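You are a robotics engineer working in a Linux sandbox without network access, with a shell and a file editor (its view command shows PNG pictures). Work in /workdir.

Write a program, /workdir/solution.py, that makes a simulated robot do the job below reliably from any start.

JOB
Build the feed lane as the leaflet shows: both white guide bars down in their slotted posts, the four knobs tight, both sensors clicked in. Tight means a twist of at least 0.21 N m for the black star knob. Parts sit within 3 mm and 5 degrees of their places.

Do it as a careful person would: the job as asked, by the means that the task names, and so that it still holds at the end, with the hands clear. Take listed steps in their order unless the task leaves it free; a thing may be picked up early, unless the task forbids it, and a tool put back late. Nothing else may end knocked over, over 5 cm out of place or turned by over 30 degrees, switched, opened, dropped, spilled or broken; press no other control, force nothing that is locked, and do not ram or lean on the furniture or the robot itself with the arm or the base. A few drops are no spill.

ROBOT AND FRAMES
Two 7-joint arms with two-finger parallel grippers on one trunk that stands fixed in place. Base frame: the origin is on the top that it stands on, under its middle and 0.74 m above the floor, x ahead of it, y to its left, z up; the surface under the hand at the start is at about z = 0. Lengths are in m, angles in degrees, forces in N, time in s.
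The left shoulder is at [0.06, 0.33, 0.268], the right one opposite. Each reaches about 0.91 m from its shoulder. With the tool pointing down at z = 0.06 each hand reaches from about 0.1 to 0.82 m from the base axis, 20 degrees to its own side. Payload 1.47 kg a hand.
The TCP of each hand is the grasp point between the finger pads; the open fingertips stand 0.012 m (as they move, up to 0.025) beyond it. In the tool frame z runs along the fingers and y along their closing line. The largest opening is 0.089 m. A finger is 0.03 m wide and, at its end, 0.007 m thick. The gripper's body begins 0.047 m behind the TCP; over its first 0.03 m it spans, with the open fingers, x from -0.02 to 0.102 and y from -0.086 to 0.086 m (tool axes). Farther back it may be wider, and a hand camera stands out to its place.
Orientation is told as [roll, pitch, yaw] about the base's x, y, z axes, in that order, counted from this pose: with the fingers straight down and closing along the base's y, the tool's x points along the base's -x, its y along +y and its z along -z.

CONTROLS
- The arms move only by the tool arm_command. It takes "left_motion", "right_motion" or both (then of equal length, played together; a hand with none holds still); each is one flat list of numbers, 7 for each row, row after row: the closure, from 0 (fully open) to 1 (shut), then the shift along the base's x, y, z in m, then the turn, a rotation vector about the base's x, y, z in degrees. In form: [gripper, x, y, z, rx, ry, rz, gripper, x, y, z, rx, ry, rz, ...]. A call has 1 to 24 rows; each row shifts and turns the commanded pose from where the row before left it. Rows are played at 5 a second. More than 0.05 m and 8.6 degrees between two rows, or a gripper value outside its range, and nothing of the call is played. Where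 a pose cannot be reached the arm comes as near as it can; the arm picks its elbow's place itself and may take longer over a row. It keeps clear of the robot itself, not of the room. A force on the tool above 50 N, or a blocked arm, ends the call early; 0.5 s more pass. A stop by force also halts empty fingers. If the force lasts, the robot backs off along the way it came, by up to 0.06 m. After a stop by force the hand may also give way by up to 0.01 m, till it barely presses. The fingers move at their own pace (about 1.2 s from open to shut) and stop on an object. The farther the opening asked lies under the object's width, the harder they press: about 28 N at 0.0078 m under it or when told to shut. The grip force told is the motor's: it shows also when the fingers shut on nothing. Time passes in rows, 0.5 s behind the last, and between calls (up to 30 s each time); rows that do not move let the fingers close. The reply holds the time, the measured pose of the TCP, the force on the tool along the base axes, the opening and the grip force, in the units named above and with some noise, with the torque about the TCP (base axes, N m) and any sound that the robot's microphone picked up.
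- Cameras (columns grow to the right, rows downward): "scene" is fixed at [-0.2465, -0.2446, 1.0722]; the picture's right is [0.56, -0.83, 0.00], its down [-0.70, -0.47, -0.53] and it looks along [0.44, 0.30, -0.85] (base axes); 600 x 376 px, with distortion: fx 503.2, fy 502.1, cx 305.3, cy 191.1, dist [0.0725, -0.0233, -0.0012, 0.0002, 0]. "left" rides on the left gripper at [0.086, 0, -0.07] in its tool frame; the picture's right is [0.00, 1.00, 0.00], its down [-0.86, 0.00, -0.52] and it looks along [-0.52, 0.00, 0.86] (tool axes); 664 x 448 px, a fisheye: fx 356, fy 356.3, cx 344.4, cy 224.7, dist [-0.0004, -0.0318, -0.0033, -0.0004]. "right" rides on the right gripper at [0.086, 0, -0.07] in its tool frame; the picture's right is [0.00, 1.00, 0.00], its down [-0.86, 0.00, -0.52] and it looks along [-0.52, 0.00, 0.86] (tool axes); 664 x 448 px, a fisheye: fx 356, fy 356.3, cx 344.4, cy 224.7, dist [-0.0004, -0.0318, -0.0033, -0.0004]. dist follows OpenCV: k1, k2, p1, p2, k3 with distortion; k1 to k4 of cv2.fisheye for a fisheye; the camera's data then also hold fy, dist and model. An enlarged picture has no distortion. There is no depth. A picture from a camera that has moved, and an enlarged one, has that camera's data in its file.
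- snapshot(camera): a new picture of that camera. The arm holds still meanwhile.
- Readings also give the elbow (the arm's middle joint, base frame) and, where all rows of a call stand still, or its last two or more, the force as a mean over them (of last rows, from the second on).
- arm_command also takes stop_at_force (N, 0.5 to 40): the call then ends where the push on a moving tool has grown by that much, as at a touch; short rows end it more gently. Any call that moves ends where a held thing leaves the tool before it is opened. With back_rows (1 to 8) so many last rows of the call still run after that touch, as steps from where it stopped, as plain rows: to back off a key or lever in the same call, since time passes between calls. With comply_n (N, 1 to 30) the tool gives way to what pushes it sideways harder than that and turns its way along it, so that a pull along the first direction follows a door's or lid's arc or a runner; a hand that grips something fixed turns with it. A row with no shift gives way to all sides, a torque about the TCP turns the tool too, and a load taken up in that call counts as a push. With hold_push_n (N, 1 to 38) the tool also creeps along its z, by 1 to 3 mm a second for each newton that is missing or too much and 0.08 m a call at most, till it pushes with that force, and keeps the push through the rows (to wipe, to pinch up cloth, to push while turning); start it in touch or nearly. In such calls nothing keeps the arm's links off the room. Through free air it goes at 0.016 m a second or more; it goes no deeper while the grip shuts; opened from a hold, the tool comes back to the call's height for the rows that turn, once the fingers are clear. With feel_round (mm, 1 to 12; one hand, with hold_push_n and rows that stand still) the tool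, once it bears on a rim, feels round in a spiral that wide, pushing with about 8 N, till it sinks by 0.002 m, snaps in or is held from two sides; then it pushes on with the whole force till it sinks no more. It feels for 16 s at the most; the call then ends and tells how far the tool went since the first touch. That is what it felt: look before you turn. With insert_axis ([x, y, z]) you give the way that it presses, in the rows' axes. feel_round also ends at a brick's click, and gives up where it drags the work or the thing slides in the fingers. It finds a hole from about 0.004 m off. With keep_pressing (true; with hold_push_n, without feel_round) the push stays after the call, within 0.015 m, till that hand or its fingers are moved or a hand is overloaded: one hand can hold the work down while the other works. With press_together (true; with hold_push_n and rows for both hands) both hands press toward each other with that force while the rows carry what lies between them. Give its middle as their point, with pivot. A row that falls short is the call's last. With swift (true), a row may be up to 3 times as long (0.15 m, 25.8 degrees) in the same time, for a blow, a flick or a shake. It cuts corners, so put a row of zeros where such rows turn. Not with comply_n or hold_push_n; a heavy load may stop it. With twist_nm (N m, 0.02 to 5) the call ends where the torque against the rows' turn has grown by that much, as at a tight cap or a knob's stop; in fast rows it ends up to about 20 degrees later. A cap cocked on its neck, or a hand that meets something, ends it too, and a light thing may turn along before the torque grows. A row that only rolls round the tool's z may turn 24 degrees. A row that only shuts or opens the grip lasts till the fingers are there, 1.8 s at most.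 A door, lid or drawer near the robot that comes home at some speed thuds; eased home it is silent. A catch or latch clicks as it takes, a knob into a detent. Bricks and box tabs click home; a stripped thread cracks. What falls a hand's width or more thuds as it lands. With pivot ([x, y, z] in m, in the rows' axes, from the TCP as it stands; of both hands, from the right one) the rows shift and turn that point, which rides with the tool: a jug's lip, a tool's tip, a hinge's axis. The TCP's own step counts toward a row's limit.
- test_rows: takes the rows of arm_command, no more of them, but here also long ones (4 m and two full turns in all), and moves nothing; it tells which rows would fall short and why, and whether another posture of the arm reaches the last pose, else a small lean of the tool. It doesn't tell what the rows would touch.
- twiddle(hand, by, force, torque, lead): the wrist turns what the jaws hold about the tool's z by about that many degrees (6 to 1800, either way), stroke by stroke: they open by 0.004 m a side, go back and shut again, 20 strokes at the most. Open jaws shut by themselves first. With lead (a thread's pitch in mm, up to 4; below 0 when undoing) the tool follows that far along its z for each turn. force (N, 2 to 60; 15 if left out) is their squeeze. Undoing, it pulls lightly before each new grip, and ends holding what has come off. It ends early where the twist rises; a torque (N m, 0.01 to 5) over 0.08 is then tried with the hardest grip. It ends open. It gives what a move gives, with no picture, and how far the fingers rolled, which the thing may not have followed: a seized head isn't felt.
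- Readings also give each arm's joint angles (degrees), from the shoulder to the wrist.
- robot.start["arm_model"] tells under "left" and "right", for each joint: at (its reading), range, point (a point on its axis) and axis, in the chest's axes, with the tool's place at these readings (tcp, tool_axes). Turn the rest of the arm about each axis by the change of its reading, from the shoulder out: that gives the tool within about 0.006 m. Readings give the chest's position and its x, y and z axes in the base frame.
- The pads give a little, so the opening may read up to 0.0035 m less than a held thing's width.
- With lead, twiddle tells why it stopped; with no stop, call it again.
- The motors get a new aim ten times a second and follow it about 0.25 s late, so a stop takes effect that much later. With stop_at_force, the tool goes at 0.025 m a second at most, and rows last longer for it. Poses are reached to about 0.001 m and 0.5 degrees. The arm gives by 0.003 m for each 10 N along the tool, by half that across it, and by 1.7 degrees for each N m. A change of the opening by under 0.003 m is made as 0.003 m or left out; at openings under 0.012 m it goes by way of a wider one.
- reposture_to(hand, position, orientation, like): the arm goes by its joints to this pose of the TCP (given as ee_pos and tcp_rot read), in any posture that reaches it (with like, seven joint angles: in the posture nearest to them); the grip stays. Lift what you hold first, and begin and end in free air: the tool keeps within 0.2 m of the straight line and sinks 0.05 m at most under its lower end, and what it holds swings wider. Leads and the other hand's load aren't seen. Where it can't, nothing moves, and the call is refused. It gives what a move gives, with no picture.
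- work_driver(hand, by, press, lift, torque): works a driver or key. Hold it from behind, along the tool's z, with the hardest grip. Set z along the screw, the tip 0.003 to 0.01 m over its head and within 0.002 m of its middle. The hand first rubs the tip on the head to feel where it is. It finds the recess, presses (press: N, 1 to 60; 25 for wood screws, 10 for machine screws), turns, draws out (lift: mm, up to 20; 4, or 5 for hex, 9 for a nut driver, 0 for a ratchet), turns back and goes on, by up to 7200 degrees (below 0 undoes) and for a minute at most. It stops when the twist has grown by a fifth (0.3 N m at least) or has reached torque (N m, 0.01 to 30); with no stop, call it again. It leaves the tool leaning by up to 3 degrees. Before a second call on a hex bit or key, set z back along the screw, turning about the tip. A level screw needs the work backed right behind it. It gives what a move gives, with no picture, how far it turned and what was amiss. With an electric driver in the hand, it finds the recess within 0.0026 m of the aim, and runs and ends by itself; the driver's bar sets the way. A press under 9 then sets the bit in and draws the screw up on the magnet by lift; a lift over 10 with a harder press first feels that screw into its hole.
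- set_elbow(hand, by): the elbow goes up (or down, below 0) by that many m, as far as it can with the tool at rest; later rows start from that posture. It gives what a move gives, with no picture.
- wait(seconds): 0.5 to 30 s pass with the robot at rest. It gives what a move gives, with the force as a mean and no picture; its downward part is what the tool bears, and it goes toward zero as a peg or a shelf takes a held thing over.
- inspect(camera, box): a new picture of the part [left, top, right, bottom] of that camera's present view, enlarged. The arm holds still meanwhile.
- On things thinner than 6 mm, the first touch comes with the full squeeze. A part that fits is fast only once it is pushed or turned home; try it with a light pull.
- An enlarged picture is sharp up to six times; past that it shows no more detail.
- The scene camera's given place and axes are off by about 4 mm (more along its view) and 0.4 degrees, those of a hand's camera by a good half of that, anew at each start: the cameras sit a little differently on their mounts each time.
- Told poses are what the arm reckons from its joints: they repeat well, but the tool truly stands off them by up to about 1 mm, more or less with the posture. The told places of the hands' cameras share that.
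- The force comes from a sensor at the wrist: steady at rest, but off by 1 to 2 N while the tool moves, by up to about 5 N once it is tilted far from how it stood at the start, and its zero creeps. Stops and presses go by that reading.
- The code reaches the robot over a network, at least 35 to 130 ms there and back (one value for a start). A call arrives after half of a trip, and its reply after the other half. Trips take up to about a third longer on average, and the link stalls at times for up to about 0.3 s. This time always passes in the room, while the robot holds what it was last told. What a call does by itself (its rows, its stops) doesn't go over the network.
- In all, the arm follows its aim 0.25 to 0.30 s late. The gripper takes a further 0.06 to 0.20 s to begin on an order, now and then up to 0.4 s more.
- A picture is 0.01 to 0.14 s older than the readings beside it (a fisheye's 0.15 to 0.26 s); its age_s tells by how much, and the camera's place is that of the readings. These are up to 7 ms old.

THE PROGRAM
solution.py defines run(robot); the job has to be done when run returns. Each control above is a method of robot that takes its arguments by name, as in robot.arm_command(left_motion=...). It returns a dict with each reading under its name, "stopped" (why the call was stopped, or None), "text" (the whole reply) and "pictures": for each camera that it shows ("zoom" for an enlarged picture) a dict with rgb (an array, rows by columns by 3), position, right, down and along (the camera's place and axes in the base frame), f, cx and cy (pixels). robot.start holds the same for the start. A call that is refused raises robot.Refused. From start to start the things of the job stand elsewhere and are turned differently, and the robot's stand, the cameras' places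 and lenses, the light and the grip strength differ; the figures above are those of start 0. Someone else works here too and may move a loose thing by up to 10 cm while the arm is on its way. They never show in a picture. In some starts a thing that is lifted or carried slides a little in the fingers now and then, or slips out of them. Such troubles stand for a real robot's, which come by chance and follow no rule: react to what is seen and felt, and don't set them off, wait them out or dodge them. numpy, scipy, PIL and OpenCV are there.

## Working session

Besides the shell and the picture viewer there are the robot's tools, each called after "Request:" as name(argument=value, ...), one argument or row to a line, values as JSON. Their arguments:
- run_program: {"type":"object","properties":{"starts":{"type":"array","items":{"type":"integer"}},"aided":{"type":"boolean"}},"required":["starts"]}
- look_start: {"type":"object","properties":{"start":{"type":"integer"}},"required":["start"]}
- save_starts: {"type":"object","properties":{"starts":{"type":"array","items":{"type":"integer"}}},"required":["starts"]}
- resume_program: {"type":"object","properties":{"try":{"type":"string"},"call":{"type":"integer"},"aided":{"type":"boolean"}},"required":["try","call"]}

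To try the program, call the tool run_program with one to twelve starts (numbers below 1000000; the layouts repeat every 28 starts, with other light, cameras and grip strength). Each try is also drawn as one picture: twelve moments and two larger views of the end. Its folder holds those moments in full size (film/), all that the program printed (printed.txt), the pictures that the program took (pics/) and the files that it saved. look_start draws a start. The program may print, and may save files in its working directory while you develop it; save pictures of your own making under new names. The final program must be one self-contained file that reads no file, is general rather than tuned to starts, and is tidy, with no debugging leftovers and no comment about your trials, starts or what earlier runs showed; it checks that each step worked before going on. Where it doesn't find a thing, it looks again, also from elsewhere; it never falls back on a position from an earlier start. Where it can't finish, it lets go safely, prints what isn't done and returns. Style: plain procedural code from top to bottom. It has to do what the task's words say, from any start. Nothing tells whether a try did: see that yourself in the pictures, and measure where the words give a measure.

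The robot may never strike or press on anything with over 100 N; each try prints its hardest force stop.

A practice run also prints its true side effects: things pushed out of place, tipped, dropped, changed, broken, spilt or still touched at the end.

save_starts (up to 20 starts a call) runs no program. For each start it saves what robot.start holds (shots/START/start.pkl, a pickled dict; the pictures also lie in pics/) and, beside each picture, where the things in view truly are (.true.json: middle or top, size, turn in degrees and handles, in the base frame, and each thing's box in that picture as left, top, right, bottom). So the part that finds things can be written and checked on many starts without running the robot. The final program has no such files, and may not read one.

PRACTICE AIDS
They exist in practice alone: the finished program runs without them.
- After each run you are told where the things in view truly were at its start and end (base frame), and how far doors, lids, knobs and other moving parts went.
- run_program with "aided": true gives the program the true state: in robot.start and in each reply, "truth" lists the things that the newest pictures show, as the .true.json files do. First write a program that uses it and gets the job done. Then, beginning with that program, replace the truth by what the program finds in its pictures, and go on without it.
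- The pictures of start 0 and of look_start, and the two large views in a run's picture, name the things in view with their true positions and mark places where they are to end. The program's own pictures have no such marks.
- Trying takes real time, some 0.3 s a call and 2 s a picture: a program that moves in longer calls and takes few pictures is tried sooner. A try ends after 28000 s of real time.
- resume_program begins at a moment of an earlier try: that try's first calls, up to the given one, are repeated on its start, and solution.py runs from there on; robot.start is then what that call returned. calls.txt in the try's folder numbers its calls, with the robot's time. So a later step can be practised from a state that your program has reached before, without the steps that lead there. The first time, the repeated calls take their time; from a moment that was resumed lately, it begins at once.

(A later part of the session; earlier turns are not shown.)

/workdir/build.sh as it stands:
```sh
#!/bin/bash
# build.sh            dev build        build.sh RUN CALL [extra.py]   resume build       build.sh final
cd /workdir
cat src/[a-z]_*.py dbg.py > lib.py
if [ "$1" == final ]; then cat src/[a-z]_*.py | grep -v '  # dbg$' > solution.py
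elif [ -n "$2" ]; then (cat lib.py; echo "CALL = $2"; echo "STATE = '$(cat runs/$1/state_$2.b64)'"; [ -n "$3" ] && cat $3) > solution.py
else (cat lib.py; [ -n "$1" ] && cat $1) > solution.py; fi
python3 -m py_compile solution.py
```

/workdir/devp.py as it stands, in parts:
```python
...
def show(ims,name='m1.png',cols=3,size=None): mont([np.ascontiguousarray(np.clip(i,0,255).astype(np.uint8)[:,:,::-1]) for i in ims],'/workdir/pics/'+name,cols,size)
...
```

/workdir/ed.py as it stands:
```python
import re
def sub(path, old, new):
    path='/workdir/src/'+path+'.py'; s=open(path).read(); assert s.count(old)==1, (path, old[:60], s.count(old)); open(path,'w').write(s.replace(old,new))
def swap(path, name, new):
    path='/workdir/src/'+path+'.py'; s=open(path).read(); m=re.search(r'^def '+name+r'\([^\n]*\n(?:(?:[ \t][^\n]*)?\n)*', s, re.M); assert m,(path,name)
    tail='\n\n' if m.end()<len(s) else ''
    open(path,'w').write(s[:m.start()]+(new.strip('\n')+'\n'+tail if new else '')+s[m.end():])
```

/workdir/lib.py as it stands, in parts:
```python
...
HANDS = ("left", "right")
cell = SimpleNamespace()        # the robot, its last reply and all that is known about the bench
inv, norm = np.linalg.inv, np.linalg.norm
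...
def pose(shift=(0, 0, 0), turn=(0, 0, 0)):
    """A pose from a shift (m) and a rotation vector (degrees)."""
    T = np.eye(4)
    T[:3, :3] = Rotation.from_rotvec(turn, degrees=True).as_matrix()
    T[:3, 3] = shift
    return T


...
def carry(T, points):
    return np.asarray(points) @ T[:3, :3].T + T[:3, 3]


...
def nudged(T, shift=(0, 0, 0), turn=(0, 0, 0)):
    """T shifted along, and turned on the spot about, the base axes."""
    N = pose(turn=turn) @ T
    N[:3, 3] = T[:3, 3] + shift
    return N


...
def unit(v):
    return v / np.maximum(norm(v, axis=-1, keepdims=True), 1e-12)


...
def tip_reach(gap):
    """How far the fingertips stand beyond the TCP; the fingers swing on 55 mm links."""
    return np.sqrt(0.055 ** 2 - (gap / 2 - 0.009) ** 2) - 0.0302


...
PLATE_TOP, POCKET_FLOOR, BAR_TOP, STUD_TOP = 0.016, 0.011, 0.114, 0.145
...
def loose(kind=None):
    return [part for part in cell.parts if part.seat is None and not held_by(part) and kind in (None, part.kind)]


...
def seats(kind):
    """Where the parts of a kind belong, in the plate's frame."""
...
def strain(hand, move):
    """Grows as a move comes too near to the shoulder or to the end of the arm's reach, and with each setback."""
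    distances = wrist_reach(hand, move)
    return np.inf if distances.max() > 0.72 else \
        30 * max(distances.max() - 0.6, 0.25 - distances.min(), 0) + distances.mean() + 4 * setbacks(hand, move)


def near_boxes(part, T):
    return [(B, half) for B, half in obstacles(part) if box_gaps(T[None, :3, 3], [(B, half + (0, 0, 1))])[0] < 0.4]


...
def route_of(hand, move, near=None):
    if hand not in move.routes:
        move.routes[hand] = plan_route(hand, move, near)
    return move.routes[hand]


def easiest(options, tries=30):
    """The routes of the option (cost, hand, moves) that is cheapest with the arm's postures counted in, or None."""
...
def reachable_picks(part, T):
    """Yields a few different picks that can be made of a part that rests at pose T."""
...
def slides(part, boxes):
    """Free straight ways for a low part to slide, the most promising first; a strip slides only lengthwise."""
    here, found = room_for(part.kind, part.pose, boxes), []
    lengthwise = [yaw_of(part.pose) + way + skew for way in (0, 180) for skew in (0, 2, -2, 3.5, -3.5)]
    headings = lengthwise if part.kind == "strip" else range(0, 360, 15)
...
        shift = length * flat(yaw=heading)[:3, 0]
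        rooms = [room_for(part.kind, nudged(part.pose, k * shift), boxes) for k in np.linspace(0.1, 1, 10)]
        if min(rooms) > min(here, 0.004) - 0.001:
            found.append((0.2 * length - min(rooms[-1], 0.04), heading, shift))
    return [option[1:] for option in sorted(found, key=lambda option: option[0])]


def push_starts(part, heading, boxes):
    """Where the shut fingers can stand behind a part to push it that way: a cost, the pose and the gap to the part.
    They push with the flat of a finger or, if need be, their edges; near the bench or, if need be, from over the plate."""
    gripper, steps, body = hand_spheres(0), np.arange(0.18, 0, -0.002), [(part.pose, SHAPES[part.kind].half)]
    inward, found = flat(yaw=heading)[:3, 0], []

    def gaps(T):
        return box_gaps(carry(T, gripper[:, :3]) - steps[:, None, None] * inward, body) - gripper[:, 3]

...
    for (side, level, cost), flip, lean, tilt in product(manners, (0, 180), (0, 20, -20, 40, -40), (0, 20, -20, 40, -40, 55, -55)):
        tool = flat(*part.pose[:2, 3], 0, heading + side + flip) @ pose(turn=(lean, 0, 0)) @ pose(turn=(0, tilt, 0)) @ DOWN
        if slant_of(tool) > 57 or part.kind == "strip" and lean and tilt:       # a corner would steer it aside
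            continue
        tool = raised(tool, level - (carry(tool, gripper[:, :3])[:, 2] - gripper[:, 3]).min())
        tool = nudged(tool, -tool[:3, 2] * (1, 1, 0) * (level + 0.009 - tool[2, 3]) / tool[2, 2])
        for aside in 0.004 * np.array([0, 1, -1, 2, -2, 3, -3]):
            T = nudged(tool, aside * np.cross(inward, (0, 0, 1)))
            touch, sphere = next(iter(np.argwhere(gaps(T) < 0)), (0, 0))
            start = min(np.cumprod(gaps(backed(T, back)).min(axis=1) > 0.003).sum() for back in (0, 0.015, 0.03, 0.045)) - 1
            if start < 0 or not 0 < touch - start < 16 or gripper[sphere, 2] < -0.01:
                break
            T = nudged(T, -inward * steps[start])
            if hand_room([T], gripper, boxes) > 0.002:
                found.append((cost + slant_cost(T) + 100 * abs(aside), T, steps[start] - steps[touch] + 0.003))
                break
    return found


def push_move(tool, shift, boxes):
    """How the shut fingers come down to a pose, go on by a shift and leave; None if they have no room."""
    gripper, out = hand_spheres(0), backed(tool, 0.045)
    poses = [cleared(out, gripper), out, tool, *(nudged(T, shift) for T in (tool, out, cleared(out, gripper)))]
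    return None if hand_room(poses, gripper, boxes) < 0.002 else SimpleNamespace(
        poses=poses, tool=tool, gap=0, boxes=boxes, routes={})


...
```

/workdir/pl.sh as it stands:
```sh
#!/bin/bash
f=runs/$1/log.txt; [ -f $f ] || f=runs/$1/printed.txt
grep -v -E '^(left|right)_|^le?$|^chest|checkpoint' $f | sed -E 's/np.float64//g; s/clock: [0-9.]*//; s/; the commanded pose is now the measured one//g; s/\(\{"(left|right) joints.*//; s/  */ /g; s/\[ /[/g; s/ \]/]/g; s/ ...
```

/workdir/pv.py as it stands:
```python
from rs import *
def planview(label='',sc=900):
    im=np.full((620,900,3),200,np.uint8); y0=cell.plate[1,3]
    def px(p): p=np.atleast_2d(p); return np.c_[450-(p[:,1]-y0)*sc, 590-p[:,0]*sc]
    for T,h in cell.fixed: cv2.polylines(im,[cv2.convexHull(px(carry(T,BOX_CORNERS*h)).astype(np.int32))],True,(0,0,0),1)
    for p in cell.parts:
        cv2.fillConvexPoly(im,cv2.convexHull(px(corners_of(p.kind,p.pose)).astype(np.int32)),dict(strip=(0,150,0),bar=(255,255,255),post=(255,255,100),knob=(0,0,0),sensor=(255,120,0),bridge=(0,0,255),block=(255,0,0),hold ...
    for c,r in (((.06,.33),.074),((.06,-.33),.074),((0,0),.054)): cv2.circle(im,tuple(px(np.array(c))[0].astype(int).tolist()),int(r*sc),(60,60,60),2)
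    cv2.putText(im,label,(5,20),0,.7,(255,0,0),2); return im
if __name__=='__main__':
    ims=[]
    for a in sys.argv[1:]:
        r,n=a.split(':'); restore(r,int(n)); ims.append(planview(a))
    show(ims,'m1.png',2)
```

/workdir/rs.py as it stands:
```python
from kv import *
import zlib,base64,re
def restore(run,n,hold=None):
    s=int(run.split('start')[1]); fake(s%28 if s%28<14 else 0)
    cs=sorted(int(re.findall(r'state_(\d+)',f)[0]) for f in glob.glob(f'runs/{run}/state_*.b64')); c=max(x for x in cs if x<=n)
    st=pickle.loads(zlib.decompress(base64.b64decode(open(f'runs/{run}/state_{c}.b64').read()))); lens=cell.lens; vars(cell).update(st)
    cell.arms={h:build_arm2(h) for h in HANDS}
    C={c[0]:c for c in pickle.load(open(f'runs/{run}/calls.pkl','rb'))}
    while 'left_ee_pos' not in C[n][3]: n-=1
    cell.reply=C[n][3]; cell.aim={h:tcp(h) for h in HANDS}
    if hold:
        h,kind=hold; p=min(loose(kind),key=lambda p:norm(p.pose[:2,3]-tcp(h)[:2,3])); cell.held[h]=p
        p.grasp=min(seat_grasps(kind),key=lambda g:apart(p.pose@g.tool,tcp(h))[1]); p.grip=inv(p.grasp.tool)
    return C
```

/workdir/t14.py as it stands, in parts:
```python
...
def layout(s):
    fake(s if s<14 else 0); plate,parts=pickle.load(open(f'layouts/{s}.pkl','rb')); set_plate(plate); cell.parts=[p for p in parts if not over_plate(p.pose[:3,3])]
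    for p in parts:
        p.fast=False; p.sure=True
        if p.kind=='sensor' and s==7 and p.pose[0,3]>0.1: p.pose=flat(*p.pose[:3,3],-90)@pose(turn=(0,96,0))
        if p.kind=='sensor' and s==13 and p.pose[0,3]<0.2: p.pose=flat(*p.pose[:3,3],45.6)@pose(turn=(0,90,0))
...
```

```bash
cd /workdir; sed -i "s/(30, -30, 45, -45), (0, 0.0[0-9]*), 0)/(30, -30, 45, -45), (0, 0.012), 0)/" src/h_plan.py; ./build.sh; for d in runs/0*_start17 runs/0*_start7 runs/0*_start35 runs/0*_start9 runs/0*_start13; do [ -f $d/log.txt ] && { echo "== $d"; ./pl.sh $(basename $d) | grep -E 'ahead|push|Trouble|Stopp|built|relay sens' | cut -c1-170 | head -14; }; done; cat o1.txt | tail -7 | cut -c1-300; python3 - <<'E'
from pv import *
from t14 import layout
ims=[]
for s in (17,7):
    layout(s); ims.append(planview(str(s)))
show(ims,'m1.png',2)
E
```

```text
== runs/021_start17
[173 236s] ahead sensor [.388 -.099 .013]
[219 329s] Trouble: the arm did not take the planned posture.
[239 361s] Trouble: no clear way for the arm.
[240 368s] Trouble: no clear way for the arm.
[241 375s] Trouble: no clear way for the arm.
[242 383s] Trouble: no clear way for the arm.
[243 390s] Trouble: no clear way for the arm.
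[243 390s] Stopped: the hands could not be made free.
== runs/023_start17
[148 200s] ahead sensor [.388 -.099 .013]
[148 200s] push sensor left [.388 -.099 .013] [.038 .141 .] [-.166 -.621 -.766] 40.0 .309
[163 232s] ahead sensor [.388 -.099 .013]
[163 232s] push sensor left [.388 -.099 .013] [.027 .102 .] [-.487 -.495 -.72] 43.96 .067
[170 257s] pushed False [26.79 103.02 -.39] [.3 .8 1.2]
== runs/018_start7
[187 250s] ahead sensor [.188 -.405 .013]
[203 277s] ahead sensor [.177 -.404 .013]
[218 303s] ahead sensor [.174 -.407 .013]
[712 1689s] relay sensor right [.041 -.442 .013] [.445 -.144 .013] 30.0 4.22
[783 1806s] The feed lane is built.
== runs/021_start7
[167 222s] ahead sensor [.188 -.406 .013]
[167 222s] push sensor right [.188 -.406 .013] [-.027 .047 .] 55.0 1.153
[174 265s] pushed False [-26.8 46.11 -.32] [.1 0 -.2]
[185 278s] ahead sensor [.19 -.392 .013]
[185 278s] relay sensor right [.19 -.392 .013] [.445 -.145 .013] .0 16.05
[191 316s] Trouble: there is no room round the sensor.
[193 319s] ahead sensor [.192 -.391 .013]
[193 319s] push sensor right [.192 -.391 .013] [-.014 .052 .] 40.0 4.74
[202 367s] pushed False [-13.34 51.46 .04] [.2 -.4 -.5]
[212 379s] ahead sensor [.188 -.348 .013]
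[212 379s] push sensor left [.188 -.348 .013] [-.009 -.033 .] 40.0 7.31
[219 424s] Trouble: the arm cannot make the planned move.
[221 427s] ahead sensor [.188 -.348 .013]
[221 427s] push sensor right [.188 -.348 .013] [-.009 -.033 .] 40.0 6.97
== runs/023_start7
[160 213s] ahead sensor [.188 -.406 .013]
[160 213s] push sensor right [.188 -.406 .013] [-.034 0 .] [-.604 -.342 -.72] 43.96 1.121
[167 246s] pushed True [-27.48 .25 2.01] [.4 -.3 .1]
[177 256s] ahead sensor [.175 -.408 .013]
[177 256s] push sensor right [.175 -.408 .013] [-.036 0 .] [-.604 -.342 -.72] 43.96 2.64
[183 298s] pushed True [-26.71 .42 2.21] [.2 .3 2.4]
[193 308s] ahead sensor [.165 -.411 .013]
[193 308s] relay sensor right [.165 -.411 .013] [.385 .035 .013] .0 15.35
== runs/025_start35
[130 177s] Trouble: stopped in row 11 (right hand): the held thing left the tool.
[221 293s] ahead sensor [.189 -.407 .013]
[221 293s] push sensor right [.189 -.407 .013] [-.034 0 .] [-.604 -.342 -.72] 43.96 1.101
[228 330s] pushed True [-27.19 -.26 2.51] [-.3 -.3 -.2]
[238 340s] ahead sensor [.176 -.407 .013]
[238 340s] push sensor right [.176 -.407 .013] [-.033 -.009 .] [-.495 -.487 -.72] 43.96 2.43
[244 383s] pushed True [-19.87 -6.03 1.31] [.9 .1 2.4]
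[254 392s] ahead sensor [.174 -.409 .013]
[254 392s] push sensor right [.174 -.409 .013] [-.035 .009 .] [.166 .621 -.766] 40.0 2.6
[259 431s] pushed False [-35.05 8.84 .84] [2.4 .7 3.7]
[300 531s] Trouble: the post does not sit right.
[491 864s] Trouble: stopped in row 10 (right hand): the held thing left the tool.
[785 1867s] Trouble: there is no room round the sensor.
[825 1936s] relay sensor right [.041 -.444 .013] [.445 -.146 .013] -.0 30.0 6.71
== runs/017_start9
[93 126s] Trouble: the fingers met something on the way to the strip.
[105 142s] Trouble: there is no room round the strip.
[208 300s] Trouble: stopped in row 3 (right hand): the held thing left the tool.
[346 476s] Trouble: no further block is to be seen.
[463 616s] Trouble: no further block is to be seen.
[580 760s] Trouble: no further block is to be seen.
[694 898s] Trouble: no further block is to be seen.
[812 1042s] Trouble: no further block is to be seen.
[929 1199s] Trouble: no further block is to be seen.
[1047 1350s] Trouble: no further block is to be seen.
[1161 1495s] Trouble: no further block is to be seen.
[1277 1646s] Trouble: no further block is to be seen.
[1400 1822s] Trouble: no further block is to be seen.
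[1402 1826s] Stopped: not every block could be fitted.
== runs/027_start9
 raise Trouble(stopped)
<run_path>.Trouble: stopped (right hand): the force on the tool passed its limit at 50 N (the readings are from after the stop)
== runs/018_start13
[173 239s] ahead sensor [.173 -.318 .013]
[189 270s] Trouble: the arm did not take the planned posture.
[191 273s] ahead sensor [.173 -.318 .013]
[203 291s] Trouble: the arm did not take the planned posture.
[205 293s] ahead sensor [.173 -.318 .013]
[218 314s] Trouble: the arm did not take the planned posture.
[220 317s] ahead sensor [.173 -.318 .013]
[231 338s] Trouble: the arm did not take the planned posture.
[233 340s] ahead sensor [.173 -.318 .013]
[250 369s] Trouble: the arm did not take the planned posture.
[252 371s] ahead sensor [.173 -.318 .013]
[261 390s] Trouble: the arm did not take the planned posture.
[263 392s] ahead sensor [.173 -.318 .013]
[278 416s] Trouble: the arm did not take the planned posture.
== runs/021_start13
[175 262s] ahead sensor [.172 -.318 .013]
[200 328s] ahead sensor [.172 -.318 .013]
[200 328s] push sensor right [.172 -.318 .013] [-.009 .033 .] 40.0 9.54
[206 366s] Trouble: the arm cannot make the planned move.
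[208 369s] ahead sensor [.172 -.318 .013]
[208 369s] push sensor right [.172 -.318 .013] [-.009 .033 .] 40.0 10.01
[213 406s] Trouble: the arm cannot make the planned move.
[215 409s] ahead sensor [.172 -.318 .013]
[215 409s] push sensor right [.172 -.318 .013] [-.009 .033 .] 40.0 9.97
[217 440s] Trouble: the arm cannot make the planned move.
[219 443s] ahead sensor [.172 -.318 .013]
[219 443s] push sensor right [.172 -.318 .013] [-.009 .033 .] 40.0 10.78
[222 478s] Trouble: the arm cannot make the planned move.
[224 481s] ahead sensor [.172 -.318 .013]
== runs/023_start13
[145 218s] ahead sensor [.172 -.318 .013]
[168 279s] ahead sensor [.172 -.318 .013]
== runs/024_start13
[143 206s] ahead sensor [.172 -.318 .013]
[168 266s] ahead sensor [.172 -.318 .013]
[197 336s] ahead sensor [.172 -.318 .013]
[197 336s] push sensor right [.172 -.318 .013] [-.053 .092 .] [.006 -.694 -.72] 43.96 7.71
[213 386s] ahead sensor [.171 -.319 .013]
[213 386s] push sensor right [.171 -.319 .013] [-.103 .103 .] [-.106 -.803 -.587] 54.07 6.57
[219 428s] pushed True [-23.35 24.4 1.98] [.5 .5 3.6]
[230 444s] ahead sensor [.176 -.32 .013]
[230 444s] push sensor right [.176 -.32 .013] [-.009 .035 .] [-.089 .33 -.94] 20.0 17.75
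[237 490s] pushed False [-8.77 34.01 .28] [.7 -.9 .6]
[249 505s] ahead sensor [.162 -.307 .013]
[249 505s] push sensor left [.162 -.307 .013] [-.022 .083 .] [-.174 -.672 -.72] 43.96 7.87
[259 557s] pushed False [-22.13 83.57 .11] [-1.1 1 1.1]
[272 573s] ahead sensor [.147 -.29 .013]
2 stL stL blR [4]poR poR30 poL poL baR baL brR15 brL knR+r[7] knR+r[6] knL+l knL+l seR36+r*2 (seR15>0.39,0.05)[6] seL45+l 
3 stL stL blL [7]poL poL poL15 poL30 [6]baL baL15 brR brL15 knL+l knR+l knL+l[7] knL+l[6] seL36+l (seL>0.39,0.12)[4] seL35+l*2 
4 stL stR blL30 poR15 poR poL poR15 baR15 baR brR (brR30*5>0.27,0.05)[7] brR knR+r[9] knR+r knR+l knL+l (seR>0.45,-0.14)[4] seL45+l (seR>0.45,-0.14)[7] seR45+r 
5 stR stR blR*2 [7]poR poL poR [6]baR baL brR brL knR+r knL+r[6] knL+l knL+l seR36+r seR45+l 
6 stR <push stR40*2 [0.005 0.062] tipz 0.012 z [-0.64  0.05 -0.77] xdot 0.0>[6] (stR15>0.45,-0.23) stR blR [5]poR poR15 poL poL [4]baR baL brR15*2 brL knR+r knR+r[9] knL+l (knR15>0.30,0.04)[5] knR+l seR36+r (seR30*2>0.30,0.04U)[16] seR+l 
7 stR stR blR AHEAD sensor <push seR44*2 [-0.006  0.023] tipz 0.009 z [ 0.49  0.49 -0.72] xdot 0.9>AHEAD sensor (seR22*25>0.30,0.07)[63]poR15 poR poR poR [6]baR15 baR15 brR brL knR+r[9] knR*3+r knR+l knL+l seR35+l (seR30*2>0.45,-0.14)[9] seR35+r 
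8 stR stL blL30 poR poR15 poL baR baL brR brL 
```

View /workdir/pics/m1.png

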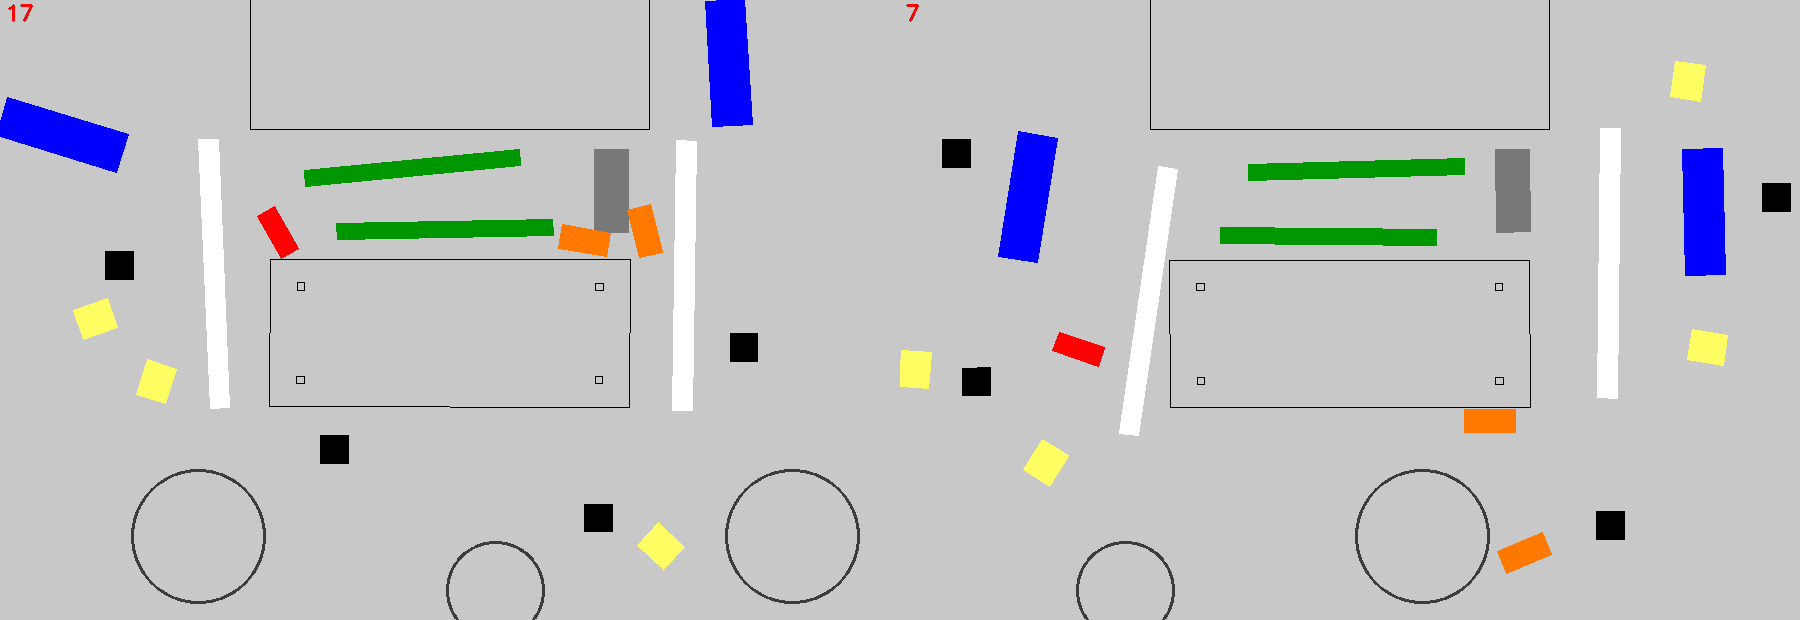

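```bash
cd /workdir; pkill -f t14.py; python3 - <<'E'
from ed import *
sub('h_plan','''    manners = [(90, 0.003, 0), (0, 0.003, 2), (90, PLATE_TOP + 0.0025, 3)][:{"strip": 1, "sensor": 2}.get(part.kind, 3)]
''','''    riding = 10 * norm(np.cross(inward, part.pose[:3, 2])) * (part.kind == "sensor")       # up its round side
    manners = [(90, 0.003, 0), (0, 0.003, 2), (90, PLATE_TOP + 0.0025, 3 + riding)][:1 if part.kind == "strip" else 3]
''')
sub('h_plan','''    headings = lengthwise if part.kind == "strip" else range(0, 360, 15)
    for length, heading in product((0.015, 0.03, 0.042, 0.055, 0.068, 0.08, 0.1, 0.12, 0.14), headings):''','''    ways = (np.arange(0.015, 0.15, 0.01), lengthwise) if part.kind == "strip" else (np.arange(0.03, 0.15, 0.023), range(0, 360, 15))
    for length, heading in product(*ways):''')
E
./build.sh; cat > t67.py <<'E'
from t57 import *
from t14 import layout
s=int(sys.argv[1]); layout(s); p=min(loose('sensor'),key=lambda p:norm(p.pose[:2,3]-{7:(.19,-.4),17:(.388,-.1)}[s]))
for k,q in enumerate(loose('strip')): q.pose=cell.plate@seats('strip')[k]; q.seat=k
q=loose('block')[0]; q.pose=cell.plate@seats('block')[0]; q.seat=0
boxes=near_boxes(p,p.pose); starts={}
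for n,(heading,shift) in enumerate(slides(p,boxes)):
    if heading not in starts: starts[heading]=push_starts(p,heading,boxes)
    moves=[(cost,push_move(T,shift+gap*unit(shift),boxes)) for cost,T,gap in starts[heading]]
    options=[(cost+strain(hand,move),hand,(move,)) for cost,move in moves if move for hand in HANDS]
    r=easiest(options,60)
    if r:
        k=next(reachable_picks(p,nudged(p.pose,shift)),None)
        print(n,heading,round(norm(shift),3),len(options),r[0].hand,'c',round(next(c for c,m in moves if m is r[0].move),1),'r',round(r[0].cost,1),r[0].move.tool[:3,2].round(2),round(carry(r[0].move.tool,(0,0,tip_reach(0)))[2],3),'pick',k and (round(k[0],1),round(route_of(*k[1:]).cost,1)),flush=True)
E
export OMP_NUM_THREADS=1; (timeout 500 python3 t67.py 17 > o1.txt 2>&1 &); timeout 500 python3 t67.py 7 | sed 's/np.float64//g'; sleep 5; cat o1.txt | sed 's/np.float64//g'
```

```text
0 150 0.053 2 right c 15.6 r 4.6 [-0.11  0.46 -0.88] 0.024 pick ((2.9), (8.7))
1 165 0.053 4 right c 18.9 r 2.9 [ 0.42  0.55 -0.72] 0.028 pick ((1.6), (4.6))
5 225 0.053 4 right c 15.4 r 2.8 [-0.45 -0.45 -0.77] 0.022 pick ((0.2), (3.6))
6 135 0.053 2 right c 18.3 r 2.9 [-0.58 -0.58 -0.57] 0.03 pick ((3.6), (10.4))
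7 180 0.03 8 right c 18.9 r 1.3 [-0.6  -0.34 -0.72] 0.025 pick ((1.6), (5.1))
10 165 0.076 2 right c 18.9 r 5.3 [ 0.42  0.55 -0.72] 0.028 pick None
14 225 0.076 2 right c 12.3 r 25.8 [ 0.24  0.24 -0.94] 0.02 pick ((-0.1), (9.4))
15 240 0.076 2 left c 12.5 r 4.9 [-0.32 -0.56 -0.77] 0.022 pick ((-0.6), (2.5))
16 195 0.03 6 right c 17.7 r 1.1 [-0.49 -0.49 -0.72] 0.025 pick ((1.5), (26.9))
17 165 0.03 6 right c 18.9 r 1.9 [ 0.42  0.55 -0.72] 0.028 pick ((1.9), (1.8))
19 210 0.03 6 left c 16.8 r 0.8 [-0.35 -0.6  -0.72] 0.025 pick ((1.9), (11.2))
20 150 0.03 12 right c 15.6 r 2.0 [-0.11  0.46 -0.88] 0.024 pick ((2.4), (2.5))
27 240 0.053 4 left c 12.5 r 2.1 [-0.32 -0.56 -0.77] 0.022 pick ((0.9), (2.6))
28 120 0.053 2 right c 15.3 r 3.7 [ 0.31  0.75 -0.59] 0.028 pick ((2.8), (27.4))
29 225 0.03 8 right c 15.4 r 1.5 [-0.45 -0.45 -0.77] 0.022 pick ((2.1), (5.5))
30 135 0.03 10 right c 18.3 r 0.5 [-0.58 -0.58 -0.57] 0.03 pick ((3.1), (2.7))
35 225 0.099 2 right c 12.3 r 27.2 [ 0.24  0.24 -0.94] 0.02 pick ((-0.4), (2.6))
40 240 0.03 6 left c 12.5 r 0.6 [-0.32 -0.56 -0.77] 0.022 pick ((4.2), (26.5))
41 120 0.03 8 right c 15.3 r 0.7 [ 0.31  0.75 -0.59] 0.028 pick ((4.1), (3.5))
43 255 0.076 2 right c 10.2 r 28.8 [-0.17 -0.62 -0.77] 0.022 pick ((-0.6), (18.7))
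49 255 0.053 6 right c 10.2 r 4.4 [ 0.17  0.62 -0.77] 0.022 pick ((0.4), (20.2))
50 105 0.053 8 right c 11.7 r 3.8 [ 0.17  0.67 -0.72] 0.025 pick ((2.2), (15.2))
51 255 0.03 8 left c 10.2 r 4.2 [-0.17 -0.62 -0.77] 0.022 pick ((3.2), (25.3))
52 105 0.03 12 right c 11.7 r 1.5 [ 0.17  0.67 -0.72] 0.025 pick ((11.9), (31.1))
56 270 0.03 8 right c 6.3 r 3.0 [-0.34 -0.6  -0.72] 0.009 pick ((3.6), (29.9))
57 90 0.03 32 right c 5.5 r 1.5 [ 0.34  0.6  -0.72] 0.009 pick None
61 90 0.053 12 right c 8.9 r 2.3 [ 0.49  0.64 -0.59] 0.013 pick ((4.3), (9.2))
65 90 0.076 2 right c 8.9 r 10.1 [ 0.49  0.64 -0.59] 0.013 pick ((3.3), (9.8))
66 225 0.122 2 right c 12.3 r 27.3 [ 0.24  0.24 -0.94] 0.02 pick ((-0.8), (2.3))
0 75 0.122 8 left c 9.5 r 0.3 [-0.17 -0.62 -0.77] 0.022 pick ((-2.3), (0.0))
1 75 0.099 8 left c 9.5 r 0.3 [-0.17 -0.62 -0.77] 0.022 pick ((-1.9), (0.0))
2 75 0.145 6 left c 9.5 r 0.3 [-0.17 -0.62 -0.77] 0.022 pick ((-2.3), (0.0))
3 75 0.076 8 left c 9.5 r 0.3 [-0.17 -0.62 -0.77] 0.022 pick ((-1.7), (0.0))
4 90 0.03 2 right c 8.7 r 0.0 [-0.34 -0.32 -0.88] 0.024 pick ((2.9), (0.0))
5 90 0.053 2 right c 8.7 r 0.0 [-0.34 -0.32 -0.88] 0.024 pick ((0.4), (0.3))
6 90 0.076 2 right c 8.7 r 0.0 [-0.34 -0.32 -0.88] 0.024 pick ((0.4), (0.0))
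7 90 0.099 2 left c 8.7 r 0.0 [-0.34 -0.32 -0.88] 0.024 pick ((0.4), (0.0))
8 90 0.122 2 left c 8.7 r 0.0 [-0.34 -0.32 -0.88] 0.024 pick ((0.4), (0.0))
9 90 0.145 2 left c 8.7 r 0.0 [-0.34 -0.32 -0.88] 0.024 pick ((0.4), (0.0))
```

```bash
cd /workdir; ./build.sh; cp -r src bak/src_28
```

```text
(no output)
```

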